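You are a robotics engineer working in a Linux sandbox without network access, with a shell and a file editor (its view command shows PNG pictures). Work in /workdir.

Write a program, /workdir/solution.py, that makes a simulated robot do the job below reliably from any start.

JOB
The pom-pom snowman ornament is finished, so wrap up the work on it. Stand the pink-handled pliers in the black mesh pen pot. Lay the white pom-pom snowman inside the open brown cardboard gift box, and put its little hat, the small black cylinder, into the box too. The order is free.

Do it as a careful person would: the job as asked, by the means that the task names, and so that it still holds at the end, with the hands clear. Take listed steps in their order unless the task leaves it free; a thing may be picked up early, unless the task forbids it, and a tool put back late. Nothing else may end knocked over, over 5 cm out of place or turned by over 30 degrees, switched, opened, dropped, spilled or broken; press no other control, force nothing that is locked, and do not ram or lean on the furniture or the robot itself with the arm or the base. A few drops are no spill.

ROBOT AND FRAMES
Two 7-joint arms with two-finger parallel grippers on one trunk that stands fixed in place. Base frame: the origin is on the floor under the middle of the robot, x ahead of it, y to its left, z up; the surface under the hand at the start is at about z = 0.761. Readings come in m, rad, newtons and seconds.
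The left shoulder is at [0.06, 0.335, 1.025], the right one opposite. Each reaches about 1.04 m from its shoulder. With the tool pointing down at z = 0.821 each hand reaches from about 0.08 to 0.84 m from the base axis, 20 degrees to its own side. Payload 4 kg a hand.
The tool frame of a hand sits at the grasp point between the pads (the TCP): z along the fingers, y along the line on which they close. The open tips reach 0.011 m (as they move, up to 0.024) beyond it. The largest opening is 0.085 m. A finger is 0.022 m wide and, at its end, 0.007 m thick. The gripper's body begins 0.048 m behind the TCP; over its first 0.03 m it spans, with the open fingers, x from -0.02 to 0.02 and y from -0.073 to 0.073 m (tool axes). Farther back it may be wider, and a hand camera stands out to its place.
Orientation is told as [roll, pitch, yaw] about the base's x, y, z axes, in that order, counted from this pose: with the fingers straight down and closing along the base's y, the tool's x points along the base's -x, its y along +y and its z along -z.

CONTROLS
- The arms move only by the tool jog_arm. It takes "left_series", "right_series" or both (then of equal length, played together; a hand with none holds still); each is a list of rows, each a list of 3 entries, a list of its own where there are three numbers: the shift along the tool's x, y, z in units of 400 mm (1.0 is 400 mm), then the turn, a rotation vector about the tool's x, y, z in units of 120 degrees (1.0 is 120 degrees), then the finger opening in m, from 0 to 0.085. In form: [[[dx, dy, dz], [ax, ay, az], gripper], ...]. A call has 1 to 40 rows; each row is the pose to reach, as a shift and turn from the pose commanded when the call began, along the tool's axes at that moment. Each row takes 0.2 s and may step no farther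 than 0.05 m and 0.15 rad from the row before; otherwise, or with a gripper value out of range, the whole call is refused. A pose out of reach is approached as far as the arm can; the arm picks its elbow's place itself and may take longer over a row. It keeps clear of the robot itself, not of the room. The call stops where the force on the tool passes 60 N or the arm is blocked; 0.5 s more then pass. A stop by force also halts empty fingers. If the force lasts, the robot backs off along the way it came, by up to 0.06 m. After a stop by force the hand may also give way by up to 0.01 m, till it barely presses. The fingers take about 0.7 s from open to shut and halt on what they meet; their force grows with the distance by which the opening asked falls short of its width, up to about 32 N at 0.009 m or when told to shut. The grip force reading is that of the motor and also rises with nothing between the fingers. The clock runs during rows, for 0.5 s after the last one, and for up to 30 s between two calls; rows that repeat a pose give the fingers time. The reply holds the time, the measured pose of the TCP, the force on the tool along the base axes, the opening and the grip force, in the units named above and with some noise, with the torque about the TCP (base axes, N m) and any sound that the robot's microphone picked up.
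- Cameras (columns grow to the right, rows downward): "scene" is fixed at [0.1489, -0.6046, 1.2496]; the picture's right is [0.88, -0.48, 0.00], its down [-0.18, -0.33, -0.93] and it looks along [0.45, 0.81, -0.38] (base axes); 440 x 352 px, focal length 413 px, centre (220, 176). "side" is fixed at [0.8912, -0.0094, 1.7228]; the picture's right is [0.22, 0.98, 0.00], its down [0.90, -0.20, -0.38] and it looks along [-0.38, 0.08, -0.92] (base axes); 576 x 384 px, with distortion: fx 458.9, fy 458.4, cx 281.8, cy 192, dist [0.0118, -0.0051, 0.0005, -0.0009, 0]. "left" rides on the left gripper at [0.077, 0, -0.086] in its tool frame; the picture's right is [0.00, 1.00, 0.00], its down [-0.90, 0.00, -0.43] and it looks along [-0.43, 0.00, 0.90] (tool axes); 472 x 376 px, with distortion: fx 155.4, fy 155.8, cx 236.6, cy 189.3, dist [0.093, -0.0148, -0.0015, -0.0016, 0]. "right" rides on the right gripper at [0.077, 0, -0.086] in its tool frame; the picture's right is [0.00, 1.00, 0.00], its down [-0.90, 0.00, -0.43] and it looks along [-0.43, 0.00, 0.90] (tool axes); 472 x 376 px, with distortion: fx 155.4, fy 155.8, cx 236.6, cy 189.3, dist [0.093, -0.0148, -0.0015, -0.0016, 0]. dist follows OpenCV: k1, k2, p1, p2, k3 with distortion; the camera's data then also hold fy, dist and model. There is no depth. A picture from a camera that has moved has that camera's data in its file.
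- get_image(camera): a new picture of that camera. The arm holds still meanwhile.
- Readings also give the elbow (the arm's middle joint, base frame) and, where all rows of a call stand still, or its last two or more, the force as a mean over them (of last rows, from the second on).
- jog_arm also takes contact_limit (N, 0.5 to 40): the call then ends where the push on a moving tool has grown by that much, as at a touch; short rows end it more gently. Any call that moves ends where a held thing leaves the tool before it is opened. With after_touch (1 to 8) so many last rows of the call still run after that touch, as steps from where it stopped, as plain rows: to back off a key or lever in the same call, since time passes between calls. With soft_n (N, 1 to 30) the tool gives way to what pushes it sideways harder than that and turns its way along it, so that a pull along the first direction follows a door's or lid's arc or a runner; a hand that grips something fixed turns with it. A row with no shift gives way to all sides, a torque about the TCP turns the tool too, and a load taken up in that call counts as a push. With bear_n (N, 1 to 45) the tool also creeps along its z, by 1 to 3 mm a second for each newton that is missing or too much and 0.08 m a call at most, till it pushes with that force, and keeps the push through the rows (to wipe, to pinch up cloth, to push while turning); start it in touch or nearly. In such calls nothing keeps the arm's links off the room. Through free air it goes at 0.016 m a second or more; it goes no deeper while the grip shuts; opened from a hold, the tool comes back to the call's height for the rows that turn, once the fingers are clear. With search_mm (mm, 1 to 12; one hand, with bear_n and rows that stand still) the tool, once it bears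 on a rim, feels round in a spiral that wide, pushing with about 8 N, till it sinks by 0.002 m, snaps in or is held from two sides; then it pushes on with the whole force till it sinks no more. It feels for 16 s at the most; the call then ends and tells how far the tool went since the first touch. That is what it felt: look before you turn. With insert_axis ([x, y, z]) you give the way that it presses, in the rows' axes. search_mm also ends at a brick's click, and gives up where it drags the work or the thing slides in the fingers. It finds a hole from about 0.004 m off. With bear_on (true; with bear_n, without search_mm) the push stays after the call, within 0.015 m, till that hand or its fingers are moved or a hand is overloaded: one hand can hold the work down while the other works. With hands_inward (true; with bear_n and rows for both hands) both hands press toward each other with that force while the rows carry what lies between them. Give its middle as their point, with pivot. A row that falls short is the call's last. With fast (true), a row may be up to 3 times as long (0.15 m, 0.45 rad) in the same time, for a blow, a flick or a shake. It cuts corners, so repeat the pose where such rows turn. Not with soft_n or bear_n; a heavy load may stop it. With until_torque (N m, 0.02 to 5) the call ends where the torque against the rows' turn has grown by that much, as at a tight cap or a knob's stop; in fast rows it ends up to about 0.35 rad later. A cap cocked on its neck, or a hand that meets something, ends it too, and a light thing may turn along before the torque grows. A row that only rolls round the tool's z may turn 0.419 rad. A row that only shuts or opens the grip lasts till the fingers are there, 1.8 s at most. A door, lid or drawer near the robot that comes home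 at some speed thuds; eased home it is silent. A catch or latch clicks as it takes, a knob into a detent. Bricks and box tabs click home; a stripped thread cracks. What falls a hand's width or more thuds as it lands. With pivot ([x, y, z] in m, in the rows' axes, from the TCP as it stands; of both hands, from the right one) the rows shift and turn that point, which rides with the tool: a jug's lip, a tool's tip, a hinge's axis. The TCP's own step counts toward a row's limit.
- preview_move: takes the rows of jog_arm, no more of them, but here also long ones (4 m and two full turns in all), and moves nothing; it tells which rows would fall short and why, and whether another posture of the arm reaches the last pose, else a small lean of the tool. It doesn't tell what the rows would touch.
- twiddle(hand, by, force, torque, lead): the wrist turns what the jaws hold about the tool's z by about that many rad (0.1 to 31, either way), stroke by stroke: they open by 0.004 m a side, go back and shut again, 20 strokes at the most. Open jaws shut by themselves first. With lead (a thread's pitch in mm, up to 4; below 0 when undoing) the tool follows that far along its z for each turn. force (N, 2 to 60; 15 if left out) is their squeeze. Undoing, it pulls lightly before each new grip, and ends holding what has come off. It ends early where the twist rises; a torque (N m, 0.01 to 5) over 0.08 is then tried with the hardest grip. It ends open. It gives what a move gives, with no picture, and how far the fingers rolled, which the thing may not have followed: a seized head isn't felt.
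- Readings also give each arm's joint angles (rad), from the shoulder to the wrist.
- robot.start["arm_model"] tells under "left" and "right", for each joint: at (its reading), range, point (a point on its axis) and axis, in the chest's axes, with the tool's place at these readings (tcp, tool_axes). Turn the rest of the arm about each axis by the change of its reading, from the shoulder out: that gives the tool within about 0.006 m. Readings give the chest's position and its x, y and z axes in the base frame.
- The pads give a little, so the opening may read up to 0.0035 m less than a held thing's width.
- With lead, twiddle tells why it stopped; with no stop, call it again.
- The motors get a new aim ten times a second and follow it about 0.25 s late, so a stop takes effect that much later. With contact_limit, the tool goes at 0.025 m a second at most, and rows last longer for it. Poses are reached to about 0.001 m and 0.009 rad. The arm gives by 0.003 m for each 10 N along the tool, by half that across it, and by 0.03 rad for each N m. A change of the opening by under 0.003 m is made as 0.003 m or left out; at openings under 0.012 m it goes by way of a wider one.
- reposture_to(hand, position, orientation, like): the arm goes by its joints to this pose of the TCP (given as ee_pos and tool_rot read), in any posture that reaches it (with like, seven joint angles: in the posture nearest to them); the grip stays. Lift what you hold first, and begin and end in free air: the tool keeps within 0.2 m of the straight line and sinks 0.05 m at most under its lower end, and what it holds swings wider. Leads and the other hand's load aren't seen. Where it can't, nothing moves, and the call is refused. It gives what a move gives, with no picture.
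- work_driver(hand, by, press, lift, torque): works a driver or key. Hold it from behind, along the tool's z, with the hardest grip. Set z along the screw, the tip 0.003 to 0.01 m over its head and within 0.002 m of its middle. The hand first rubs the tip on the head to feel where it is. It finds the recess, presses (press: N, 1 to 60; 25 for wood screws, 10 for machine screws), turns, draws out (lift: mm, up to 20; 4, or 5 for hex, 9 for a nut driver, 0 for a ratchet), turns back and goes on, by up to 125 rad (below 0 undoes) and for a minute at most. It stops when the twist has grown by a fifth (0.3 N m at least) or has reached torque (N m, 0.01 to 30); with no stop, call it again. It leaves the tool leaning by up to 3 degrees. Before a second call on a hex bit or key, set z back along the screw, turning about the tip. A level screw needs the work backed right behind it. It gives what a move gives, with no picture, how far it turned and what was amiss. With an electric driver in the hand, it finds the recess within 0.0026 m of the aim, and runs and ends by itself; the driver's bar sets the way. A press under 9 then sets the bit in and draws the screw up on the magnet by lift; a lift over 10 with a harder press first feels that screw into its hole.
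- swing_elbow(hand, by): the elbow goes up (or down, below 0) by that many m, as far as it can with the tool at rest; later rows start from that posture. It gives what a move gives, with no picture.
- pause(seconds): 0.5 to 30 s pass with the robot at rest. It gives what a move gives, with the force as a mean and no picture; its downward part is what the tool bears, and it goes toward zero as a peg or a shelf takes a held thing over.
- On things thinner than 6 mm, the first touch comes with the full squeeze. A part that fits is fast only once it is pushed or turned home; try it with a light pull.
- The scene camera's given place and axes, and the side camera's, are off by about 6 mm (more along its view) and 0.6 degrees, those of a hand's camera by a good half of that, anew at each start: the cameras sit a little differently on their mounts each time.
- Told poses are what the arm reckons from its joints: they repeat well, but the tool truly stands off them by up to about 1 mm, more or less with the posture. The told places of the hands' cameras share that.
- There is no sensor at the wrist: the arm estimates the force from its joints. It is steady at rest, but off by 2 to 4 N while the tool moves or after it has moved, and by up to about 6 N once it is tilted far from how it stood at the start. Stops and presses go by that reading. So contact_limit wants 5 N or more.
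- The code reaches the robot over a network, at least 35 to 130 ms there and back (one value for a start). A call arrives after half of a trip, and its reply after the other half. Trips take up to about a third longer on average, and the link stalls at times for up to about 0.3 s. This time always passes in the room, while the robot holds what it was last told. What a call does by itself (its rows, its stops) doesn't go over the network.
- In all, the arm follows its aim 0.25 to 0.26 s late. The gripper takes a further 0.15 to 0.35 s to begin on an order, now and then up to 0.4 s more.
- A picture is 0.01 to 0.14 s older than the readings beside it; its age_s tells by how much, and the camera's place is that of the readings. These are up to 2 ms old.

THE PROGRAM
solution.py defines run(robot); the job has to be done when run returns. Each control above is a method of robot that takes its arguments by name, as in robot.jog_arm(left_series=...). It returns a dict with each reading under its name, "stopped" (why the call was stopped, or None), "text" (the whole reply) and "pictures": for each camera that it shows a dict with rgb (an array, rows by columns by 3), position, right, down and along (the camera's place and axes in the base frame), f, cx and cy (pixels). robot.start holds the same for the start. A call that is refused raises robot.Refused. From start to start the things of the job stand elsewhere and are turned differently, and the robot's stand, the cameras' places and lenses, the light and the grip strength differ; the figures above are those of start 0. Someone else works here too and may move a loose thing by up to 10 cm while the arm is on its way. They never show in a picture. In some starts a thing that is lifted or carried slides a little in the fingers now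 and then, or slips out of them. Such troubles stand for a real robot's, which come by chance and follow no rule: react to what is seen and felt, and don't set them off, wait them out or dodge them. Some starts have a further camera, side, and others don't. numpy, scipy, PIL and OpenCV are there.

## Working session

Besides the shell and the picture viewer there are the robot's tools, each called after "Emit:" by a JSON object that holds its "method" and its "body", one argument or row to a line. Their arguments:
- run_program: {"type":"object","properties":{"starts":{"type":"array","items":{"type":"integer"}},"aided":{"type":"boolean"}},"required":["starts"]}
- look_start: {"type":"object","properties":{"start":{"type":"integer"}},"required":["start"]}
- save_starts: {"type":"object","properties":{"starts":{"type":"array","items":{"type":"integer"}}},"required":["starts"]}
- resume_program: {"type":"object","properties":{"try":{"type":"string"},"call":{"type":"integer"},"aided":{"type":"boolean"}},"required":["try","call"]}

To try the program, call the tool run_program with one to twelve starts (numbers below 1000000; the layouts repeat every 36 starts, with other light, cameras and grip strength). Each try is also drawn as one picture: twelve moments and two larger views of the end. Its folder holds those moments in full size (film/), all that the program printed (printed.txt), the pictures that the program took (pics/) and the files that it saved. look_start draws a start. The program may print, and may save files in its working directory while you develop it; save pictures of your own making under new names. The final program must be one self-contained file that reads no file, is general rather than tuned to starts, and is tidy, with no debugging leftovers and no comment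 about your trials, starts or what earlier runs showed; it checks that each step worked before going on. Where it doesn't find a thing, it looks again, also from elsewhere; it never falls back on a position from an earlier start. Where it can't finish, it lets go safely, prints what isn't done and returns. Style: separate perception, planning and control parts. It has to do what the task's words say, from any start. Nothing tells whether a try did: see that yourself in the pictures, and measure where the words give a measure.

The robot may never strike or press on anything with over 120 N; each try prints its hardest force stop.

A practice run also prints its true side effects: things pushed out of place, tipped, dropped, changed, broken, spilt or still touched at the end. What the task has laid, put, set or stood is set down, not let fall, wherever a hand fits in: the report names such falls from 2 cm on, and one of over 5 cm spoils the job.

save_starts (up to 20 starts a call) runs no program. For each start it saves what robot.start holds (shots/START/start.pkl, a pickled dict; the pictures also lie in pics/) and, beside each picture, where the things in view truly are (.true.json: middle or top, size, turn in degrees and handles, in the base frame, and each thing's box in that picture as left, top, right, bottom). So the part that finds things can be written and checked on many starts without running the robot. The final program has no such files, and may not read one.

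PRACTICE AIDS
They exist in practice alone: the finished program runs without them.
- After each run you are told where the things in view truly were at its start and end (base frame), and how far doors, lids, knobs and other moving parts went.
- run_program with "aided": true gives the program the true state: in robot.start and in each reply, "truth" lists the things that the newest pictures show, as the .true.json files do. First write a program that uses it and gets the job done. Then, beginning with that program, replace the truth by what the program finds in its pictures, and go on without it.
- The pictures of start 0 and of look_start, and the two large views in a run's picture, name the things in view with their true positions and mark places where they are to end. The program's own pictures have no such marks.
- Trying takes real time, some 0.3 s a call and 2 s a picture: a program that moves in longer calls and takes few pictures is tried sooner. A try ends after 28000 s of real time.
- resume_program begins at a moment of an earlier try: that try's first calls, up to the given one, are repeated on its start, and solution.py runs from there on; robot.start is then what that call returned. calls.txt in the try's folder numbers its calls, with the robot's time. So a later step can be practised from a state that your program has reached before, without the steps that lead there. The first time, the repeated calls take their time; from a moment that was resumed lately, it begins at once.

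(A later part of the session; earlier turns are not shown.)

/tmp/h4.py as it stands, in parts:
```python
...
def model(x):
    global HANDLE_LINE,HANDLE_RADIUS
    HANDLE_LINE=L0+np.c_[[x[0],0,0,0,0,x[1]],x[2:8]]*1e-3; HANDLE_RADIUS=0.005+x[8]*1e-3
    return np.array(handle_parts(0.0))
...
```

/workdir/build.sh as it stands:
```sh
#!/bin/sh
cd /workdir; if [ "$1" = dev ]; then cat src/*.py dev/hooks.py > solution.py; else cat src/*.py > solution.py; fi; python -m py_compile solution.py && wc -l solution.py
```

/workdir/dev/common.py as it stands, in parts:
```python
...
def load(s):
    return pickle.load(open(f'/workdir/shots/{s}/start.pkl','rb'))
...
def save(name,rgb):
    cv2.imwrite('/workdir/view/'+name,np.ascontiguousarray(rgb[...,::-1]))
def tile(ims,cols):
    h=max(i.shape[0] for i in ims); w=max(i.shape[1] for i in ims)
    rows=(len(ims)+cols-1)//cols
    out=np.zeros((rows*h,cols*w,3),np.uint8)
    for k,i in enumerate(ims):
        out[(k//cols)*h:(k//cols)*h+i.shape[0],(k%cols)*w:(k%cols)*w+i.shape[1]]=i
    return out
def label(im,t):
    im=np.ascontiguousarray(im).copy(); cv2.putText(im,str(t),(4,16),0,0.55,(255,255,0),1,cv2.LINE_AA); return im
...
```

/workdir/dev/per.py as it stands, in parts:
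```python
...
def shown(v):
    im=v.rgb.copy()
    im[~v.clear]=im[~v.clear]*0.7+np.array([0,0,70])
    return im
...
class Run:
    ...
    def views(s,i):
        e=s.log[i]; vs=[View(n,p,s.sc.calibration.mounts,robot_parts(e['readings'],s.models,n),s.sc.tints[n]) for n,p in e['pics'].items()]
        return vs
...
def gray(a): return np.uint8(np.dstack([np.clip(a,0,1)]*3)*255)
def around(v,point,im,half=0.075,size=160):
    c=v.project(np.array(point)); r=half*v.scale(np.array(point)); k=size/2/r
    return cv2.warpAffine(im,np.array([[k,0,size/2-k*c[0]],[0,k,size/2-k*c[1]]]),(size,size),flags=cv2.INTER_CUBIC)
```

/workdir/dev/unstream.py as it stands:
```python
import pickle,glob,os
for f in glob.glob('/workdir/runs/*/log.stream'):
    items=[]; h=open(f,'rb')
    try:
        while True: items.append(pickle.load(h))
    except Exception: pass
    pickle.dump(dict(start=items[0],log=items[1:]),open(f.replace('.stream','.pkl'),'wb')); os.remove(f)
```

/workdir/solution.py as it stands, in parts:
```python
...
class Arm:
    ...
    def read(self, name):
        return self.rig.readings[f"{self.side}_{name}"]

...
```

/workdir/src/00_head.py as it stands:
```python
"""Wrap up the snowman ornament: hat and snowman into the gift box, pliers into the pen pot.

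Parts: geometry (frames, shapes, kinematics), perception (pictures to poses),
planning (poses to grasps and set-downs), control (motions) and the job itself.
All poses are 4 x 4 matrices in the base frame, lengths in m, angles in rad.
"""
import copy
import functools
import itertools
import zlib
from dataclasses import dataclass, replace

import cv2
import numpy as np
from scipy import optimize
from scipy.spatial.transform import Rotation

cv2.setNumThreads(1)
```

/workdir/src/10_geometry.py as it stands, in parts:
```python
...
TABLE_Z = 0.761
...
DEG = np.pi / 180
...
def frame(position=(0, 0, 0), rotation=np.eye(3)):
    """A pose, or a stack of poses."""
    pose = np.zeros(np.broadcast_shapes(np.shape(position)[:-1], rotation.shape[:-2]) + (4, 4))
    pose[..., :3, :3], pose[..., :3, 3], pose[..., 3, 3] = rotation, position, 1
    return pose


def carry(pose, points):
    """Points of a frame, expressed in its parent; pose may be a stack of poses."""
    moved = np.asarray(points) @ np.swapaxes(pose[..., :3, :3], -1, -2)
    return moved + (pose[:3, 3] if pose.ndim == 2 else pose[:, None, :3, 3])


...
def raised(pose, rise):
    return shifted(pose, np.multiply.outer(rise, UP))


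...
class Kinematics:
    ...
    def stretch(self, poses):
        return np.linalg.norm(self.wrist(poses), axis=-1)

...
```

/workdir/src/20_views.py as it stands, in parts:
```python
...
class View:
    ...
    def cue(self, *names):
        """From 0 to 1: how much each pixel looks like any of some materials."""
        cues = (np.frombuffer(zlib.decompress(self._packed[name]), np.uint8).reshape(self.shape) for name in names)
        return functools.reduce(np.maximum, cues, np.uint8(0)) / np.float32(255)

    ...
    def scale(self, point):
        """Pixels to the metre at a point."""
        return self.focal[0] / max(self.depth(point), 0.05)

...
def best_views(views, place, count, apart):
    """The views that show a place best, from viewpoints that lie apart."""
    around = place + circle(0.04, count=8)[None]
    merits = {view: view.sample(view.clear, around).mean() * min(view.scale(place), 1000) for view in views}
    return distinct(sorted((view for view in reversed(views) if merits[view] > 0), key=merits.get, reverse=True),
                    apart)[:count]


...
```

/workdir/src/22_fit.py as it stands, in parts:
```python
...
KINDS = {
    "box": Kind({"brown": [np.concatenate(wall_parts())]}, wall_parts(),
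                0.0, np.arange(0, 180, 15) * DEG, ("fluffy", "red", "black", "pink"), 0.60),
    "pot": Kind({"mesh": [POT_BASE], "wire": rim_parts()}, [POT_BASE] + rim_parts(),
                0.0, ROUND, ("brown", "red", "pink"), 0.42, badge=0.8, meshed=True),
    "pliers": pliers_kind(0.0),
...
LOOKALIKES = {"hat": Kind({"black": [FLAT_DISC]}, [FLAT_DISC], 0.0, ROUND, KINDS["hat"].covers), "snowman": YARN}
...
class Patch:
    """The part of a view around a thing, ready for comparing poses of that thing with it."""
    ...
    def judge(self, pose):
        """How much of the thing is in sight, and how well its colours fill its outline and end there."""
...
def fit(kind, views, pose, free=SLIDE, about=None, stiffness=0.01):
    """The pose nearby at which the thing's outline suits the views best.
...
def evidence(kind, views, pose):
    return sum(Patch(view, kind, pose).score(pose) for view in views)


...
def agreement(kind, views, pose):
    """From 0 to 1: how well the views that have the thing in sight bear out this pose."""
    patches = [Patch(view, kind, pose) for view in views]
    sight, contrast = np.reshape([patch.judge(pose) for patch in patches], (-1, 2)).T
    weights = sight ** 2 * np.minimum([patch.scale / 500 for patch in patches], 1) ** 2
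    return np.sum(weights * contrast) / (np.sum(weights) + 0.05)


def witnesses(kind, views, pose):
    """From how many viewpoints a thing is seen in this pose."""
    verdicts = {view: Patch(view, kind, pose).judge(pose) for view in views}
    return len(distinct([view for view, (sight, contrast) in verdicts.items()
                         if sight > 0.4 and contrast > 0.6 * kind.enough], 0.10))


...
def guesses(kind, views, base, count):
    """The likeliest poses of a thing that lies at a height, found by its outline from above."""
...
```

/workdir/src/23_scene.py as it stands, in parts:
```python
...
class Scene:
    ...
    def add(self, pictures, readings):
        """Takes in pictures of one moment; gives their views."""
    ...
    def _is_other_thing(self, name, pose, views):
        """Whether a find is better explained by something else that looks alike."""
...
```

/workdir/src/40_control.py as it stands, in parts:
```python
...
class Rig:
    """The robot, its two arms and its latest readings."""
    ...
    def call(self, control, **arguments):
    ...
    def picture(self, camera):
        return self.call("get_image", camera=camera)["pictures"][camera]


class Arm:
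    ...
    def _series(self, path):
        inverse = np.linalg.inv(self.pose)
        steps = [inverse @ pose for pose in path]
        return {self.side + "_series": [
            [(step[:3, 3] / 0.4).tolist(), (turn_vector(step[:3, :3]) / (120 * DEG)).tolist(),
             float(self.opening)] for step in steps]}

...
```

```bash
cd /workdir && python dev/brief.py 030 | cut -c1-200 | head -60; grep -n "" runs/030_start198/calls.log | sed -n '/plan pliers/,$p' | tail -n +14 | cut -c1-200
```

```text
== 030_start193 hat 0.56-0.56 s0 sno 0.15-0.64 s11 pli 0.72-0.81 s0 | 
    54 place l 14  [496,466,916] [1,-16,158] F [-1,-2,1] w 0.0123 0.1 stopped in row 4 (left hand): the held thing left the tool; the commanded pose is now the measured one heard: thud
    look 8 search hat 3 views NOT FOUND true [531,454,772]
    look 9 search hat 6 views NOT FOUND true [531,454,772]
    look 10 search hat 9 views NOT FOUND true [531,454,772]
    look 11 search hat 12 views NOT FOUND true [531,454,772]
    look 12 search hat 15 views NOT FOUND true [531,454,772]
    look 13 search hat 18 views NOT FOUND true [531,454,772]
    look 14 search hat 21 views NOT FOUND true [531,454,772]
    look 15 search hat 24 views NOT FOUND true [531,454,772]
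    look 16 search hat 27 views NOT FOUND true [531,454,772]
    look 17 search hat 30 views NOT FOUND true [531,454,772]
    look 18 search hat 33 views NOT FOUND true [531,454,772]
== 030_start198 hat 0.52-0.70 s0 sno 0.58-0.67 s10 pli 0.70-0.74 s10 | 
    160 place l 2  [1003,-48,967] [1,85,162] F [2,-7,-4] w 0.054 31.7 stopped in row 2 (left hand): the arm was blocked; the commanded pose is now the measured one 
    162 recover/rise l 2  [1001,-47,958] [-1,82,160] F [2,-8,-2] w 0.054 32.4 stopped in row 2 (left hand): the arm was blocked; the commanded pose is now the measured one 
    164 recover/rise l 3  [998,-46,948] [-1,79,159] F [2,-6,-2] w 0.054 31.8 stopped in row 3 (left hand): the arm was blocked; the commanded pose is now the measured one 
    165 recover/rise l 3  [995,-45,942] [-2,76,158] F [2,-6,1] w 0.054 32.0 stopped in row 3 (left hand): the arm was blocked; the commanded pose is now the measured one 
    167 recover/rise l 3  [992,-43,935] [-2,72,158] F [0,-5,-2] w 0.054 32.7 stopped in row 3 (left hand): the arm was blocked; the commanded pose is now the measured one 
    169 recover/rise l 4  [987,-42,933] [-2,68,158] F [2,-6,-1] w 0.054 32.1 stopped in row 4 (left hand): the arm was blocked; the commanded pose is now the measured one 
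    171 recover/rise l 4  [983,-40,914] [-3,64,157] F [2,-6,-1] w 0.054 31.4 stopped in row 4 (left hand): the arm was blocked; the commanded pose is now the measured one 
    172 recover/rise l 4  [978,-38,926] [-3,59,157] F [2,-5,0] w 0.054 31.7 stopped in row 4 (left hand): the arm was blocked; the commanded pose is now the measured one 
    174 recover/rise l 4  [966,-33,918] [-3,55,157] F [0,-4,-1] w 0.054 32.1 stopped in row 4 (left hand): the arm was blocked; the commanded pose is now the measured one 
    look 34 UNCONFIRMED pot sight 1.00 agree 0.67 shift 68
== 030_start202 hat 0.30-0.84 s0 sno 0.44-0.65 s0 pli 0.48-0.59 s32 | 
    look 6 UNCONFIRMED hat sight 1.00 agree 0.00 shift 38
    look 6 search hat 1 views NOT FOUND true [371,-35,772]
    look 34 ['left'] load pliers seen True merit 0.51 slid 32 d[92,8,65] [1,61,-6]
    170 recover/lay_down l 3 G [780,102,832] [0,-21,-1] F [-2,0,2] w 0.0364 0.2 stopped in row 1 (left hand): the held thing left the tool; the commanded pose is now the measured one 
== 030_start203 hat 0.53-0.86 s0 sno 0.46-0.52 s0 pli 0.38-0.52 s18 | 
    look 32 ['left','scene','side'] load pliers seen True merit 0.51 slid 18 d[47,4,45] [4,32,-6]
    190 place l 4 G [608,599,898] [-1,25,-158] F [0,-1,1] w 0.0532 28.0 stopped in row 4 (left hand): the force on the tool changed by as much as was asked; the commanded pose now lies on the ro
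== 030_start204 hat 0.49-0.90 s0 sno 0.33-0.45 s0 pli 0.75-0.77 s0 | 
== 030_start205 hat 0.62-0.89 s0 sno 0.48-0.50 s0 pli 0.56-0.81 s5 | 
    79 place r 3 G [710,-63,803] [7,16,-125] F [-1,-1,2] w 0.0248 34.0 stopped in row 3 (right hand): the force on the tool changed by as much as was asked; the commanded pose now lies on the ro
== 030_start206 hat 0.33-0.89 s0 sno 0.50-0.59 s0 pli 0.69-0.80 s0 | 
    look 4 search hat 12 views NOT FOUND true [642,-78,775]
    look 4 search hat 12 views NOT FOUND true [642,-78,775]
    look 5 search hat 15 views NOT FOUND true [642,-78,775]
== 030_start207 hat 0.55-0.86 s0 sno 0.25-0.55 s9 pli 0.80-0.81 s0 | 
== 030_start208 hat 0.51-0.89 s0 sno 0.55-0.63 s0 pli 0.76-0.79 s0 | 
    154 pick/rise l 7  [573,100,886] [0,0,78] F [3,0,1] w 0.0364 0.1 stopped in row 7 (left hand): the held thing left the tool; the commanded pose is now the measured one 
    175 pick/rise l 7  [575,92,855] [0,0,79] F [3,1,1] w 0.0364 0.1 stopped in row 5 (left hand): the held thing left the tool; the commanded pose is now the measured one 
== 030_start209 hat 0.68-0.83 s0 sno 0.51-0.60 s0 pli 0.48-0.69 s7 | 
== 030_start210 hat 0.36-0.86 s0 sno 0.47-0.57 s0 pli 0.79-0.82 s0 | 
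== 030_start211 hat 0.28-0.79 s0 sno 0.56-0.71 s10 pli 0.76-0.78 s0 | 
92:150 pick/rise l 7  [787, 282, 904] [0, 7, -140] q [0.1, 1.2, 0.2, 0.3, -0.1, 1.6, -0.8] F [0, -1, -1] w 0.054 31.3  
93:   look 31 ['left'] load pliers seen True merit 0.71 slid 0 d[0, 0, 0] [0, 0, 0]
94:154 place l 10  [890, -9, 983] [0, 40, 160] q [0.4, 1.1, 0.1, 0.4, -0.0, 0.9, -0.0] F [1, -5, 0] w 0.054 31.9  
95:   look 32 ['left', 'scene', 'side'] load pliers seen True merit 0.73 slid 0 d[0, 0, 0] [0, 0, 0]
96:158 place l 7  [1004, -50, 1021] [2, 86, 162] q [0.4, 1.3, 0.1, 0.5, -0.2, -0.2, 0.1] F [2, -8, -1] w 0.054 31.7  
97:   look 33 ['left', 'scene', 'side'] load pliers seen True merit 0.70 slid 0 d[0, 0, 0] [0, 0, 0]
98:160 place l 2  [1003, -48, 967] [1, 85, 162] q [0.4, 1.4, 0.1, 0.5, -0.2, -0.3, 0.1] F [2, -7, -4] w 0.054 31.7 stopped in row 2 (left hand): the arm was blocked; the commanded pose is now the meas
99:162 recover/rise l 2  [1001, -47, 958] [-1, 82, 160] q [0.4, 1.4, 0.1, 0.6, -0.2, -0.2, 0.1] F [2, -8, -2] w 0.054 32.4 stopped in row 2 (left hand): the arm was blocked; the commanded pose is now 
100:164 recover/rise l 3  [998, -46, 948] [-1, 79, 159] q [0.4, 1.4, 0.1, 0.6, -0.2, -0.2, 0.1] F [2, -6, -2] w 0.054 31.8 stopped in row 3 (left hand): the arm was blocked; the commanded pose is now 
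101:165 recover/rise l 3  [995, -45, 942] [-2, 76, 158] q [0.4, 1.3, 0.1, 0.6, -0.2, -0.1, 0.1] F [2, -6, 1] w 0.054 32.0 stopped in row 3 (left hand): the arm was blocked; the commanded pose is now t
102:167 recover/rise l 3  [992, -43, 935] [-2, 72, 158] q [0.4, 1.3, 0.2, 0.5, -0.2, 0.0, 0.1] F [0, -5, -2] w 0.054 32.7 stopped in row 3 (left hand): the arm was blocked; the commanded pose is now t
103:169 recover/rise l 4  [987, -42, 933] [-2, 68, 158] q [0.4, 1.3, 0.2, 0.5, -0.2, 0.1, 0.0] F [2, -6, -1] w 0.054 32.1 stopped in row 4 (left hand): the arm was blocked; the commanded pose is now t
104:171 recover/rise l 4  [983, -40, 914] [-3, 64, 157] q [0.4, 1.3, 0.2, 0.4, -0.2, 0.2, 0.0] F [2, -6, -1] w 0.054 31.4 stopped in row 4 (left hand): the arm was blocked; the commanded pose is now t
105:172 recover/rise l 4  [978, -38, 926] [-3, 59, 157] q [0.4, 1.3, 0.2, 0.3, -0.2, 0.4, -0.0] F [2, -5, 0] w 0.054 31.7 stopped in row 4 (left hand): the arm was blocked; the commanded pose is now t
106:174 recover/rise l 4  [966, -33, 918] [-3, 55, 157] q [0.4, 1.3, 0.2, 0.3, -0.2, 0.5, -0.0] F [0, -4, -1] w 0.054 32.1 stopped in row 4 (left hand): the arm was blocked; the commanded pose is now 
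107:176 recover/rise l 4  [959, -31, 986] [-3, 56, 157] q [0.4, 1.2, 0.2, 0.3, -0.2, 0.6, -0.0] F [2, -6, -2] w 0.054 31.7  
108:   look 34 ['left', 'scene', 'side'] load pliers seen True merit 0.71 slid 10 d[9, 1, 7] [2, 5, 0]
109:      UNCONFIRMED pot sight 1.00 agree 0.67 shift 68
110:      search pot 3 views ([935, -18, 810], 'tilt', 0, 'agree 0.73', '') true [933, -19, 810]
111:180 recover/lay_down l 12  [787, 283, 906] [0, 7, -140] q [0.1, 1.2, 0.3, 0.3, -0.2, 1.6, -0.8] F [1, -2, -1] w 0.054 32.0  
112:181 recover/lay_down l 4  [798, 280, 834] [0, 7, -140] q [0.2, 1.2, 0.3, 0.4, -0.2, 1.4, -0.8] F [0, -1, -1] w 0.054 31.6  
113:184 recover/lay_down l 3 G [798, 281, 784] [0, 7, -139] q [0.2, 1.3, 0.3, 0.4, -0.2, 1.3, -0.8] F [0, -1, 3] w 0.054 31.6  
114:185 recover/lay_down/let_go l 1  [798, 282, 782] [0, 7, -139] q [0.2, 1.3, 0.3, 0.4, -0.2, 1.3, -0.8] F [0, -1, 1] w 0.0704 0.0  
115:187 recover/lay_down/rise l 6  [786, 283, 899] [0, 7, -139] q [0.1, 1.2, 0.3, 0.3, -0.2, 1.6, -0.8] F [-1, -1, 0] w 0.07 0.0  
116:   look 35 ['left', 'scene', 'side'] 
117:      search pliers 3 views ([765, 255, 766], 'tilt', 0, 'agree 0.71', '') true [774, 248, 766]
118:      plan pliers ('left', 70, 'tilt', 7) 1.3s
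119:195 pick l 2  [777, 284, 938] [0, 7, -139] q [0.1, 1.1, 0.3, 0.3, -0.2, 1.6, -0.8] F [-1, -2, 0] w 0.07 0.0  
120:   look 36 ['left'] 
121:      plan pliers ('left', 70, 'tilt', 7) 1.4s
122:198 pick l 2  [789, 284, 900] [0, 7, -139] q [0.1, 1.2, 0.3, 0.3, -0.2, 1.6, -0.8] F [0, -2, 1] w 0.0704 0.0  
123:   look 37 ['left'] 
124:200 pick l 3  [797, 282, 841] [0, 7, -138] q [0.2, 1.2, 0.3, 0.4, -0.2, 1.4, -0.8] F [0, -3, 0] w 0.07 0.0  
125:   look 38 ['left'] 
126:201 pick l 1  [796, 282, 837] [0, 7, -138] q [0.2, 1.2, 0.3, 0.4, -0.2, 1.4, -0.8] F [0, -3, 0] w 0.0704 0.0  
127:204 pick l 3 G [796, 282, 780] [0, 7, -139] q [0.2, 1.3, 0.3, 0.5, -0.2, 1.3, -0.8] F [1, -2, 0] w 0.07 0.1  
128:   look 39 ['left'] 
129:205 pick l 1  [797, 282, 782] [0, 7, -139] q [0.2, 1.3, 0.3, 0.5, -0.2, 1.3, -0.8] F [1, -2, 2] w 0.054 31.4  
130:207 pick/rise l 7  [788, 283, 903] [0, 7, -139] q [0.1, 1.2, 0.3, 0.3, -0.2, 1.6, -0.8] F [0, -2, -2] w 0.054 31.6  
131:   look 40 ['left'] load pliers seen True merit 0.70 slid 0 d[0, 0, 0] [0, 0, 0]
132:211 place l 11  [829, 18, 981] [0, 40, 160] q [0.4, 0.9, 0.1, 0.9, -0.1, 0.6, 0.0] F [1, -4, -1] w 0.054 31.9  
133:   look 41 ['left', 'scene', 'side'] load pliers seen True merit 0.74 slid 0 d[0, 0, 0] [0, 0, 0]
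134:215 place l 7  [939, -22, 1024] [4, 86, 164] q [0.4, 1.1, -0.0, 1.0, -0.1, -0.5, 0.1] F [1, -8, -1] w 0.054 31.4  
135:   look 42 ['left', 'scene', 'side'] load pliers seen True merit 0.73 slid 4 d[2, 0, 13] [2, 7, 0]
136:218 place l 1  [931, -19, 1024] [0, 84, 157] q [0.3, 1.1, -0.1, 1.1, 0.0, -0.5, 0.1] F [2, -7, -1] w 0.054 32.4  
137:   look 43 ['left', 'scene', 'side'] load pliers seen True merit 0.73 slid 0 d[0, 0, 0] [0, 0, 0]
138:220 place l 2  [931, -17, 990] [0, 84, 158] q [0.4, 1.1, -0.1, 1.1, -0.0, -0.5, 0.1] F [2, -8, -1] w 0.054 31.4  
139:   look 44 ['left'] load pliers seen True merit 0.72 slid 0 d[0, 0, 0] [0, 0, 0]
140:222 place l 1  [932, -19, 988] [0, 84, 158] q [0.4, 1.1, -0.1, 1.1, -0.0, -0.5, 0.1] F [1, -8, -1] w 0.054 32.2  
141:223 place l 2 G [932, -18, 953] [2, 84, 160] q [0.3, 1.2, -0.1, 1.1, 0.0, -0.6, 0.0] F [2, -6, -1] w 0.054 31.7  
142:   look 45 ['left', 'scene', 'side'] load pliers seen True merit 0.73 slid 0 d[0, 0, 0] [0, 0, 0]
143:228 place l 4 G [931, -18, 886] [2, 85, 160] q [0.4, 1.3, -0.1, 1.0, 0.0, -0.7, 0.0] F [2, -8, 1] w 0.054 31.7  
144:   look 46 ['left', 'scene', 'side'] load pliers seen True merit 0.74 slid 0 d[0, 0, 0] [0, 0, 0]
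145:231 place/let_go l 1  [931, -18, 885] [1, 84, 159] q [0.4, 1.3, -0.1, 1.0, 0.0, -0.7, 0.0] F [0, -8, 0] w 0.072 0.0  
146:233 place l 7  [839, 19, 896] [1, 84, 160] q [0.3, 1.1, -0.1, 1.5, 0.0, -1.0, 0.1] F [2, -8, 1] w 0.072 0.0  
147:234 place/rise l 1  [838, 19, 912] [1, 84, 159] q [0.3, 1.1, -0.1, 1.5, 0.0, -1.0, 0.1] F [2, -7, 1] w 0.072 0.1  
148:   look 47 ['left', 'scene', 'side'] 
149:      search pliers 3 views ([948, -24, 837], 'tilt', 101, 'agree 0.78', 'stowed') true [947, -35, 843]
```

```bash
cd /workdir && cat dev/resume.py; grep -n " 15[0-9]\.\| 16[0-3]\." runs/030_start198/calls.txt; cp solution.py /tmp/solution_dev.py; cat src/00_head.py src/10_geometry.py src/40_control.py > solution.py; cat >> solution.py <<'E'

def run(robot):
    rig=Rig(robot); arm=rig.arms['left']; arm.opening=0.036
    def show(tag,r):
        print(tag,r['t'],np.round(r['left_ee_pos'],4).tolist(),np.round(np.array(r['left_tool_rot'])/DEG,1).tolist(),r['left_joint angles'],np.round(r['left_ft_force'],1).tolist(),np.round(r['left_torque'],2).tolist(),r['stopped'])
    show('start',robot.start); p=arm.pose
    print('stretch',arm.model.stretch(p))
    print(robot.preview_move(**arm._series([raised(p,-0.015),raised(p,-0.031)]))['text'])
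    r=rig.call('jog_arm',**arm._series([raised(p,-0.015),raised(p,-0.031)])); show('down',r); print(r['text'][:1500])
    show('pause',rig.call('pause',seconds=2))
    for i in range(3):
        p=arm.pose
        show('up',rig.call('jog_arm',**arm._series([raised(p,0.004*k) for k in range(1,6)])))
    p=arm.pose
    show('up fast',rig.call('jog_arm',**arm._series([raised(p,0.02*k) for k in range(1,3)])))
    rig.picture('scene')
E
python - <<'E'
import pickle
L=pickle.load(open('/workdir/runs/030_start198/log.pkl','rb'))
print(L['start']['arm_model']['left']['range'])
E
```

```text
# usage: resume.py TRY name...   builds a dev solution that resumes a try and stows only the named things
import sys,pickle,subprocess,numpy as np
subprocess.run(['/workdir/build.sh','dev'])
st=pickle.load(open(f'/workdir/runs/{sys.argv[1]}/log.pkl','rb'))
def plain(o): return {k:plain(v) for k,v in o.items()} if isinstance(o,dict) else np.asarray(o).tolist()
open('/workdir/solution.py','a').write(f'''
_MODEL={plain(st['start']['arm_model'])!r}
_run2=run
def run(robot):
    s=robot.start; s.update(robot.pause(seconds=0.5)); s['arm_model']=_MODEL
    s['pictures']={{c:robot.get_image(camera=c)['pictures'][c] for c in {list(st['log'][0]['pics'])!r}}}
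    _stow=Job.stow; Job.stow=lambda self,name: _stow(self,name) if name in {sys.argv[2:]!r} else False
    _run2(robot)
''')
89:89 150.3 s jog_arm
90:90 150.3 s get_image
91:91 153.9 s jog_arm
92:92 153.9 s get_image
93:93 154.0 s get_image
94:94 154.1 s get_image
95:95 157.8 s jog_arm
96:96 157.9 s get_image
97:97 157.9 s get_image
98:98 158.0 s get_image
99:99 160.3 s jog_arm
100:100 161.8 s jog_arm
101:101 163.5 s jog_arm
[[-3.05433, 3.05433], [-2.19911, 2.19911], [-3.05433, 3.05433], [0.03491, 2.53073], [-3.05433, 3.05433], [-2.04204, 2.04204], [-3.05433, 3.05433]]
```

```bash
cd /workdir && python - <<'E'
import pickle,numpy as np
st=pickle.load(open('/workdir/runs/030_start198/log.pkl','rb'))['start']
def plain(o): return {k:plain(v) for k,v in o.items()} if isinstance(o,dict) else np.asarray(o).tolist()
s=open('solution.py').read()
s=s.replace("def run(robot):\n","def run(robot):\n    robot.start.update(robot.pause(seconds=0.5)); robot.start['arm_model']=%r\n"%plain(st['arm_model']))
open('solution.py','w').write(s)
E
```

```text
(no output)
```

Emit:
{"method": "resume_program", "body": {
  "try": "030_start198",
  "call": 98,
  "aided": true
}}

```text
start 198: the program ran to its end; ended at 171 s after 9 calls; force stops 0; side effects: pliers is still touched; pliers grip is still touched; picture: runs/031_start198/film.png
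truly, at the start (base frame, m): cutting pliers middle [0.775, 0.247, 0.766], turned -140.0 degrees; pen pot middle [0.998, -0.049, 0.81], turned 96.0 degrees; pom-pom snowman middle [0.642, -0.186, 0.784]; gift box top [0.732, -0.147, 0.766], turned 154.0 degrees; toy hat crown middle [0.53, -0.079, 0.772], turned -112.0 degrees; gift box middle [0.732, -0.147, 0.797], turned 154.0 degrees; glue gun middle [0.6, -0.258, 0.81], turned 3.0 degrees; glue gun trigger middle [0.585, -0.259, 0.791], turned to -0.0 degrees (shut 0.0, open 16.0); drip tile middle [0.678, -0.265, 0.763], turned -87.0 degrees
truly, at the end (base frame, m): cutting pliers middle [0.999, -0.058, 0.929], turned 160.0 degrees; pen pot middle [0.998, -0.049, 0.81], turned 96.0 degrees; pom-pom snowman middle [0.746, -0.154, 0.798]; gift box top [0.733, -0.146, 0.766], turned 154.0 degrees; toy hat crown middle [0.757, -0.128, 0.777], turned 124.0 degrees; gift box middle [0.733, -0.147, 0.797], turned 154.0 degrees; pliers handle middle [1.006, -0.038, 0.928], turned to -0.0 degrees (shut 0.0, open 38.0); yarn end middle [0.892, -0.188, 0.776]; yarn ball middle [0.914, -0.248, 0.806], turned -115.0 degrees; pipe cleaner middle [0.797, -0.018, 0.763]; pipe cleaner middle [0.837, 0.089, 0.763]; pipe cleaner middle [1.196, 0.038, 0.763]; brown first winding arch middle [0.96, 0.171, 0.769], turned to 0.0 degrees (shut 0.0, open 120.0); pom-pom maker middle [0.946, 0.18, 0.771], turned -115.0 degrees; pom-pom maker middle [0.897, 0.163, 0.771], turned -60.0 degrees; pipe cleaner middle [1.216, 0.018, 0.763]
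truly, parts that move: glue gun trigger turns from 0 (shut) to 16 (open) degrees: -0 at the start, -0 to -0 on the way, -0 at the end; pliers handle turns from 0 (shut) to 38 (open) degrees: 0 at the start, 0 to 0 on the way, -0 at the end; grey second winding arch turns from 0 (shut) to 120 (open) degrees: 0 at the start, 0 to 0 on the way, 0 at the end; grey first winding arch turns from 0 (shut) to 120 (open) degrees: -0 at the start, -0 to -0 on the way, -0 at the end; brown second winding arch turns from 0 (shut) to 120 (open) degrees: -0 at the start, -0 to -0 on the way, -0 at the end; clothes peg leg turns from 0 (shut) to 13 (open) degrees: -0 at the start, -0 to -0 on the way, -0 at the end; brown first winding arch turns from 0 (shut) to 120 (open) degrees: 0 at the start, 0 to 0 on the way, 0 at the end
start 159.1 [1.0037, -0.0491, 1.0227] [2.7, 85.7, 162.7] [0.415, 1.309, 0.093, 0.546, -0.173, -0.208, 0.073] [2.0, -7.5, -0.9] [0.04, 0.34, 0.92] None
stretch 0.7113183115811865
every row is in reach
down 160.6 [1.0022, -0.0483, 0.9636] [1.2, 84.0, 161.2] [0.414, 1.377, 0.084, 0.55, -0.161, -0.251, 0.066] [2.2, -7.1, -2.3] [-0.01, 0.19, 0.95] stopped in row 2 (left hand): the arm was blocked; the commanded pose is now the measured one
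t: 160.6
left_ee_pos: [1.0022, -0.0483, 0.9636]
left_tool_rot: [0.021, 1.466, 2.813]
left_ft_force: [2.2, -7.1, -2.3]
left_torque: [-0.01, 0.19, 0.95]
left_grip_width: 0.054
left_grasp_force: 30.8
left_joint angles: [0.414, 1.377, 0.084, 0.55, -0.161, -0.251, 0.066]
left_elbow: [0.4399, 0.169, 1.1051]
right_ee_pos: [0.3812, -0.4781, 1.3423]
right_tool_rot: [0.009, 0.607, 2.721]
right_ft_force: [0.4, -0.8, 1.8]
right_torque: [0.21, 0.1, -0.12]
right_grip_width: 0.0584
right_grasp_force: 0.2
right_joint angles: [-0.075, -0.236, 0.209, 1.26, 0.129, 1.51, -0.096]
right_elbow: [-0.037, -0.3282, 1.4339]
left joints allow a turn about the tool's z of: [6.283, -5.934]
chest position: [0.0001, 0.0001, 1.0248]
chest axes: [[1.0, 0.0, 0.0], [0.0, 1.0, 0.0], [0.0, 0.0, 1.0]]
stops so far: 1
stopped in row 2 (left hand): the arm was blocked; the commanded pose is now the measured one
pause 163.2 [1.0024, -0.0485, 0.968] [1.4, 84.3, 161.4] [0.414, 1.372, 0.084, 0.55, -0.162, -0.251, 0.066] [2.3, -6.6, -2.5] [-0.01, 0.14, 0.84] None
up 164.7 [1.0014, -0.0485, 0.9667] [0.3, 83.1, 160.4] [0.415, 1.363, 0.091, 0.555, -0.169, -0.225, 0.072] [2.0, -6.6, -1.7] [0.04, 0.28, 0.75] None
up 166.8 [1.0, -0.0469, 0.9634] [-0.2, 81.7, 159.8] [0.415, 1.354, 0.093, 0.562, -0.171, -0.199, 0.072] [2.4, -6.0, -1.0] [0.09, 0.33, 0.69] stopped in row 5 (left hand): the arm was blocked; the commanded pose is now the measured one
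up 169.1 [1.0003, -0.0467, 0.979] [-0.4, 81.6, 159.6] [0.417, 1.332, 0.098, 0.564, -0.176, -0.176, 0.073] [1.9, -7.9, -1.5] [0.28, 0.29, 1.08] None
up fast 170.6 [0.9984, -0.0466, 0.9764] [-1.4, 79.0, 158.7] [0.424, 1.318, 0.122, 0.559, -0.195, -0.11, 0.073] [1.5, -6.5, -1.2] [0.21, 0.46, 0.87] stopped in row 2 (left hand): the arm was blocked; the commanded pose is now the measured one
```

```bash
cd /workdir && cp /tmp/solution_dev.py solution.py && cat > dev/sag.py <<'E'
import glob,re,sys,numpy as np
rows=[]
for f in sorted(glob.glob('/workdir/runs/0[1-9]*/calls.log')):
    if len(sys.argv)>1 and f.split('/')[-2]<sys.argv[1]: continue
    mv=[]
    for l in open(f):
        m=re.match(r'(\d+) (\S*) ([lr]) (\d+) (G?) (\[.*?\]) (\[.*?\]) q (\[.*?\])',l)
        if m: mv.append((m[2],m[3],int(m[4]),m[5],np.array(eval(m[6])),np.array(eval(m[7])),eval(m[8]),'blocked' in l))
    for i,m in enumerate(mv):
        if m[0]=='place' and m[3]=='G' and m[2]==2 and abs(m[5][1])>60 and i>3:
            sh=np.array([60,335 if m[1]=='l' else -335]); d=np.linalg.norm(m[4][:2]-sh)
            if d>900: rows.append((d,f.split('/')[-2],m[1],[x[4][2] for x in mv[i-3:i+3]],[int(x[5][1]) for x in mv[i-3:i+1]],m[6][3]))
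for r in sorted(rows,key=lambda r:r[0])[-40:]: print('%.0f'%r[0],*r[1:3],[int(z) for z in r[3]],*r[4:])
E
python dev/sag.py; grep -l "blocked" runs/*/calls.log
```

```text
906 029_start192 l [997, 987, 985, 950, 882, 883] [84, 84, 84, 84] 1.2
907 020_start120 l [1007, 998, 994, 960, 892, 893] [84, 84, 84, 84] 1.3
908 015_start12 l [1012, 1003, 1002, 967, 896, 898] [84, 84, 84, 84] 1.2
909 018_start114 l [997, 986, 985, 952, 883, 881] [84, 84, 84, 84] 1.2
912 023_start186 l [997, 987, 988, 949, 884, 883] [78, 79, 79, 79] 1.2
913 014_start6 l [997, 987, 985, 950, 882, 882] [84, 84, 84, 84] 1.2
923 018_start112 l [997, 987, 985, 950, 884, 883] [84, 84, 84, 84] 1.2
925 023_start184 l [997, 987, 985, 950, 882, 883] [84, 84, 84, 84] 1.2
926 014_start4 l [998, 987, 985, 950, 883, 883] [84, 84, 84, 84] 1.2
929 030_start202 l [1018, 986, 983, 951, 879, 879] [63, 63, 63, 63] 1.0
930 015_start22 l [1000, 991, 988, 953, 890, 890] [62, 62, 62, 62] 0.9
931 015_start16 l [993, 984, 982, 946, 878, 878] [77, 77, 77, 78] 1.1
933 029_start196 l [993, 983, 982, 946, 880, 880] [77, 77, 77, 77] 1.1
934 011_start2 l [997, 987, 985, 950, 882, 882] [84, 84, 84, 84] 1.1
935 020_start124 l [993, 983, 981, 946, 878, 878] [77, 77, 77, 77] 1.1
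935 014_start2 l [997, 987, 985, 950, 882, 883] [83, 85, 84, 84] 1.1
935 023_start182 l [997, 987, 986, 949, 882, 883] [84, 84, 84, 84] 1.1
941 030_start198 l [1024, 990, 988, 953, 886, 885] [84, 84, 84, 84] 1.1
945 016_start31 l [996, 988, 985, 950, 882, 882] [84, 84, 84, 84] 1.0
945 030_start211 l [1020, 987, 986, 950, 882, 882] [83, 84, 84, 84] 1.0
946 021_start175 l [998, 986, 985, 949, 883, 883] [84, 84, 84, 84] 1.0
951 021_start177 r [1002, 990, 987, 954, 884, 885] [79, 80, 79, 80] 1.0
953 020_start125 l [998, 987, 985, 951, 884, 884] [84, 84, 84, 84] 1.0
954 029_start197 l [997, 987, 986, 950, 882, 883] [84, 84, 84, 84] 1.0
955 015_start17 l [997, 987, 985, 950, 883, 882] [84, 84, 84, 84] 1.0
964 018_start110 r [996, 988, 985, 949, 883, 883] [84, 85, 84, 84] 1.0
968 011_start5 r [994, 985, 982, 947, 880, 880] [77, 77, 77, 77] 0.9
971 018_start113 r [998, 988, 986, 952, 883, 883] [77, 77, 77, 77] 0.9
972 023_start185 r [998, 988, 986, 951, 884, 884] [69, 69, 69, 69] 0.8
976 030_start205 l [1023, 990, 988, 952, 890, 890] [74, 74, 74, 74] 0.8
985 015_start25 l [998, 987, 984, 951, 884, 882] [84, 84, 84, 84] 0.8
985 029_start190 l [1000, 986, 985, 952, 881, 882] [84, 84, 84, 84] 0.8
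985 021_start169 l [997, 988, 985, 951, 883, 881] [84, 84, 84, 84] 0.8
987 014_start10 l [996, 987, 985, 950, 884, 882] [83, 84, 84, 84] 0.8
988 020_start118 l [997, 988, 984, 951, 881, 881] [84, 84, 84, 84] 0.8
1003 011_start18 l [1006, 996, 996, 959, 892, 892] [89, 89, 89, 89] 0.7
1004 018_start126 l [1008, 998, 994, 960, 894, 892] [88, 88, 88, 88] 0.7
1008 029_start198 l [1001, 990, 990, 955, 885, 886] [86, 86, 86, 86] 0.6
runs/007_start13/calls.log
runs/018_start109/calls.log
runs/018_start142/calls.log
runs/030_start198/calls.log
```

```bash
cd /workdir && grep -n "search hat\|plan hat" runs/030_start193/calls.log | tail -12 | cut -c1-140; cat > /tmp/a.py <<'E'
exec(open('/workdir/dev/per.py').read())
r=Run('030_start193',3)
ims=[]
k=KINDS['hat']; P=np.array([.531,.454,.772]); first=list(r.sc.views)
for i in range(8,20):
  for v in r.views(i):
    if v.name!='left' and i>9: continue
    p=fit(k,[v],frame(P)); s,c=Patch(v,k,p).judge(p)
    if s<0.3: continue
    print(i,v.name,p[:3,3]*1e3,'%.2f %.2f'%(s,c),'scale %.0f'%v.scale(P),'first %.2f'%agreement(k,best_views(first,P,8,0.04),p))
    ims+=[label(around(v,P,shown(v),0.05,160),str(i)+v.name),around(v,P,gray(v.cue('black')),0.05,160),around(v,P,gray(-np.float32(v.light)/2.5),0.05,160)]
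save('a.png',tile(ims,6))
E
python /tmp/a.py
```

```text
71:      plan hat None 0.8s
73:      plan hat None 0.8s
74:      plan hat None 0.7s
138:      plan hat None 0.9s
139:      plan hat ('left', 48, 'tilt', 49) 0.8s
142:      plan hat None 0.8s
144:      plan hat None 0.8s
145:      plan hat None 0.7s
147:      plan hat None 0.7s
148:      plan hat None 0.7s
150:      plan hat None 0.7s
151:      plan hat None 0.8s
9 left [531.8 456.3 772. ] 0.96 0.67 scale 598 first 0.18
9 side [532.2 455.3 772. ] 0.81 0.77 scale 475 first 0.19
10 left [532.7 455.4 772. ] 0.95 0.82 scale 677 first 0.20
11 left [532.8 453.  772. ] 0.95 0.83 scale 629 first 0.20
14 left [534.4 456.4 772. ] 0.95 0.76 scale 485 first 0.23
16 left [534.5 451.5 772. ] 0.74 0.92 scale 404 first 0.23
```

View /workdir/view/a.png

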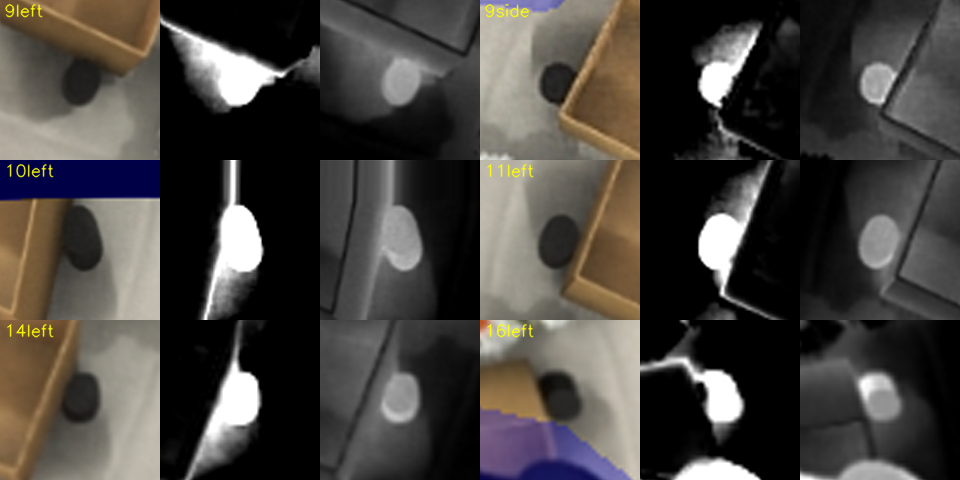

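```bash
cd /workdir && grep -n "search hat\|plan hat" runs/030_start206/calls.log | head -8 | cut -c1-140; cat > /tmp/a.py <<'E'
exec(open('/workdir/dev/per.py').read())
r=Run('030_start206',5)
ims=[]
k=KINDS['hat']; P=np.array([.642,-.078,.775]); first=list(r.sc.views); r.sc.poses=dict(r.log[5]['poses'])
for v in first+r.views(5)+r.views(6):
    p=fit(k,[v],frame(P)); s,c=Patch(v,k,p).judge(p)
    if s<0.3: continue
    print(v.name,p[:3,3]*1e3,'%.2f %.2f'%(s,c),'scale %.0f'%v.scale(P))
    ims+=[label(around(v,P,shown(v),0.05,160),v.name),around(v,P,gray(v.cue('black')),0.05,160),around(v,P,gray(-np.float32(v.light)/2.5),0.05,160)]
save('a.png',tile(ims[:24],6))
views=first
for g in guesses(k,views,TABLE_Z,5):
    near=best_views(views,carry(g,k.middle),10,0.04)
    p=fit(k,near,g)
    o=LOOKALIKES['hat']; rival=fit(o,near,frame([*p[:2,3],TABLE_Z]))
    print(p[:3,3]*1e3,'%.2f'%agreement(k,near,p),'disc %.2f'%agreement(o,near,rival),witnesses(k,near,p),r.sc._is_other_thing('hat',p,near),evidence(k,near,p),evidence(o,near,rival))
E
python /tmp/a.py
```

```text
18:      search hat 12 views NOT FOUND true [642, -78, 775]
19:      search hat 12 views NOT FOUND true [642, -78, 775]
22:      search hat 15 views NOT FOUND true [642, -78, 775]
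25:      search hat 18 views ([644, -75, 772], 'tilt', 0, 'agree 0.71', '') true [642, -78, 775]
26:      plan hat ('right', 48, 'tilt', 0) 0.7s
29:      plan hat ('right', 48, 'tilt', 0) 0.7s
55:      search hat 3 views ([767, -34, 776], 'tilt', 0, 'agree 0.84', 'stowed') true [766, -37, 776]
scene [644.4 -84.8 775. ] 1.00 0.73 scale 634
right [653.7 -72.8 775. ] 0.95 0.72 scale 320
left [657.  -72.9 775. ] 0.44 0.48 scale 277
side [644.2 -75.7 775. ] 1.00 0.72 scale 338
left [643.2 -73.3 775. ] 1.00 0.71 scale 448
left [644.3 -75.2 775. ] 1.00 0.75 scale 446
scene [644.4 -84.8 775. ] 1.00 0.74 scale 634
right [645.6 -77.1 775. ] 1.00 0.70 scale 437
right [660.3 -68.9 775. ] 1.00 0.40 scale 451
scene [647.6 -86.9 775. ] 1.00 0.62 scale 634
right [646.4 -75.1 775. ] 1.00 0.81 scale 488
scene [647.  -86.9 775. ] 1.00 0.63 scale 634
right [643.7 -71.1 775. ] 1.00 0.83 scale 749
scene [643.5 -84.7 775. ] 1.00 0.76 scale 634
[647.  -75.6 772. ] 0.64 disc 0.43 6 True 634.25366 735.0402
[785.5 -71.7 772. ] 0.47 disc 0.38 0 True 41.343014 48.548355
[639.5 295.1 772. ] 0.41 disc 0.36 3 True -80.58421 -69.19234
[529.1 761.7 772. ] 0.03 disc 0.03 0 False 126.003944 121.971794
[784.1 -37.8 772. ] 0.44 disc 0.40 0 True 53.83047 62.457375
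```

View /workdir/view/a.png

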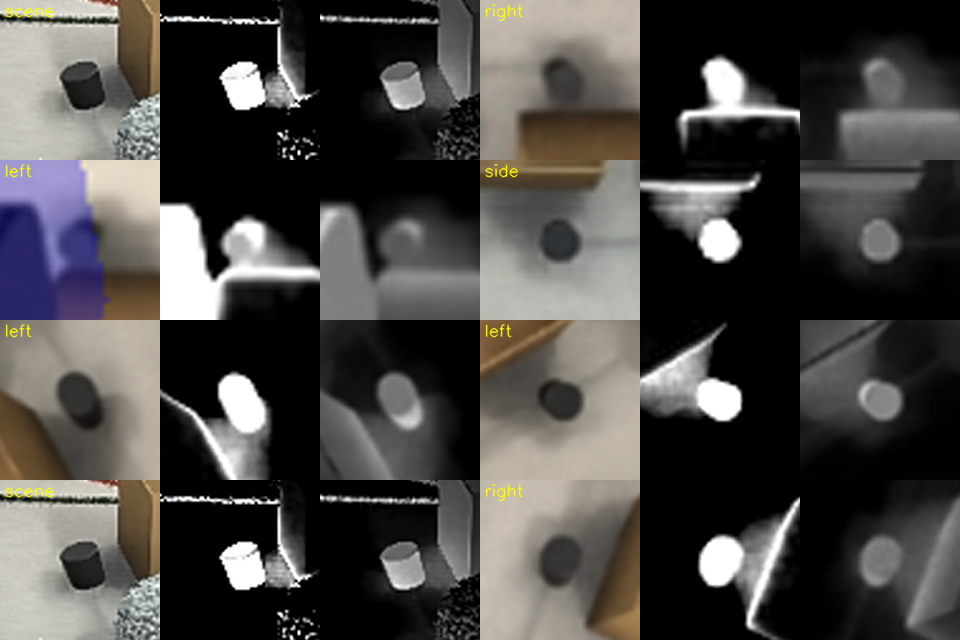

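```bash
cd /workdir && cat > dev/rival.py <<'E'
exec(open('/workdir/dev/per.py').read())
import os
runs=sorted(os.path.basename(os.path.dirname(p)) for p in glob.glob('/workdir/runs/0[23]*/log.pkl'))[int(sys.argv[1])::2]
k,o=KINDS['hat'],LOOKALIKES['hat']
for name in runs:
    r=Run(name,1)
    n=max([i for i,e in enumerate(r.log) if 'survey' in e['tag']]+[0])+1
    for e in r.log[1:n]: r.sc.add(e['pics'],e['readings'])
    first=list(r.sc.views); true=np.array(r.log[n-1]['truth']['toy hat crown']['centre'])
    for tag,views in (('all',first),('last3',first[-3:])):
        for g in guesses(k,views,TABLE_Z,5):
            near=best_views(views,carry(g,k.middle),10,0.04)
            if not near: continue
            p=fit(k,near,g); a=agreement(k,near,p)
            if a<0.5: continue
            rival=fit(o,near,frame([*p[:2,3],TABLE_Z])); d=np.linalg.norm((p[:3,3]-true)[:2])
            print(name,tag,'TRUE' if d<0.02 else 'false','%.2f %.2f %.0f %.0f %.0f %.0f'%(a,agreement(o,near,rival),evidence(k,near,p),evidence(o,near,rival),1e3*d,1e3*np.linalg.norm((rival-p)[:2,3])),flush=True)
E
(python dev/rival.py 0 > /tmp/n0.txt 2>&1 & python dev/rival.py 1 > /tmp/n1.txt 2>&1; wait); python - <<'E'
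import numpy as np,cv2
rows=[l.split() for f in('/tmp/n0.txt','/tmp/n1.txt') for l in open(f)]
for tag in('all','last3'):
  for t in('TRUE','false'):
    a=np.array([[float(x) for x in r[3:]] for r in rows if len(r)==9 and r[1]==tag and r[2]==t])
    rej=(a[:,3]>a[:,2])&(a[:,5]<19); d=a[:,1]-a[:,0]
    print(tag,t,len(a),'rejected by evidence',rej.sum(),'disc-hat agreement of rejected:',np.sort(d[rej]).round(2).tolist())
    print('     of the others: pct',np.percentile(d[~rej],[0,10,50,90,100]).round(2), 'agree',np.percentile(a[~rej,0],[0,10,50,90,100]).round(2))
E
```

```text
all TRUE 60 rejected by evidence 1 disc-hat agreement of rejected: [-0.21]
     of the others: pct [-0.29 -0.27 -0.23 -0.19 -0.13] agree [0.66 0.69 0.76 0.84 0.87]
all false 84 rejected by evidence 66 disc-hat agreement of rejected: [-0.15, -0.13, -0.12, -0.11, -0.1, -0.07, -0.07, -0.07, -0.05, -0.05, -0.04, -0.04, -0.04, -0.03, -0.02, -0.02, -0.02, -0.01, -0.01, 0.0, 0.04, 0.04, 0.07, 0.08, 0.09, 0.09, 0.1, 0.11, 0.11, 0.11, 0.12, 0.12, 0.12, 0.13, 0.13, 0.14, 0.15, 0.15, 0.15, 0.15, 0.16, 0.16, 0.16, 0.16, 0.17, 0.17, 0.17, 0.17, 0.18, 0.18, 0.19, 0.2, 0.2, 0.2, 0.21, 0.21, 0.21, 0.21, 0.22, 0.23, 0.23, 0.23, 0.24, 0.24, 0.24, 0.24]
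     of the others: pct [-0.1  -0.09 -0.03  0.02  0.03] agree [0.51 0.52 0.57 0.7  0.86]
last3 TRUE 56 rejected by evidence 1 disc-hat agreement of rejected: [-0.21]
     of the others: pct [-0.53 -0.28 -0.21 -0.03  0.03] agree [0.5  0.56 0.77 0.84 0.86]
last3 false 71 rejected by evidence 49 disc-hat agreement of rejected: [-0.16, -0.11, -0.09, -0.04, -0.01, -0.01, 0.0, 0.05, 0.07, 0.08, 0.08, 0.08, 0.09, 0.11, 0.11, 0.11, 0.11, 0.11, 0.11, 0.12, 0.12, 0.12, 0.13, 0.15, 0.15, 0.15, 0.15, 0.16, 0.16, 0.17, 0.18, 0.19, 0.2, 0.2, 0.2, 0.2, 0.21, 0.21, 0.21, 0.22, 0.22, 0.23, 0.24, 0.24, 0.25, 0.25, 0.26, 0.3, 0.31]
     of the others: pct [-0.23 -0.14 -0.08  0.01  0.06] agree [0.5  0.51 0.58 0.63 0.85]
```

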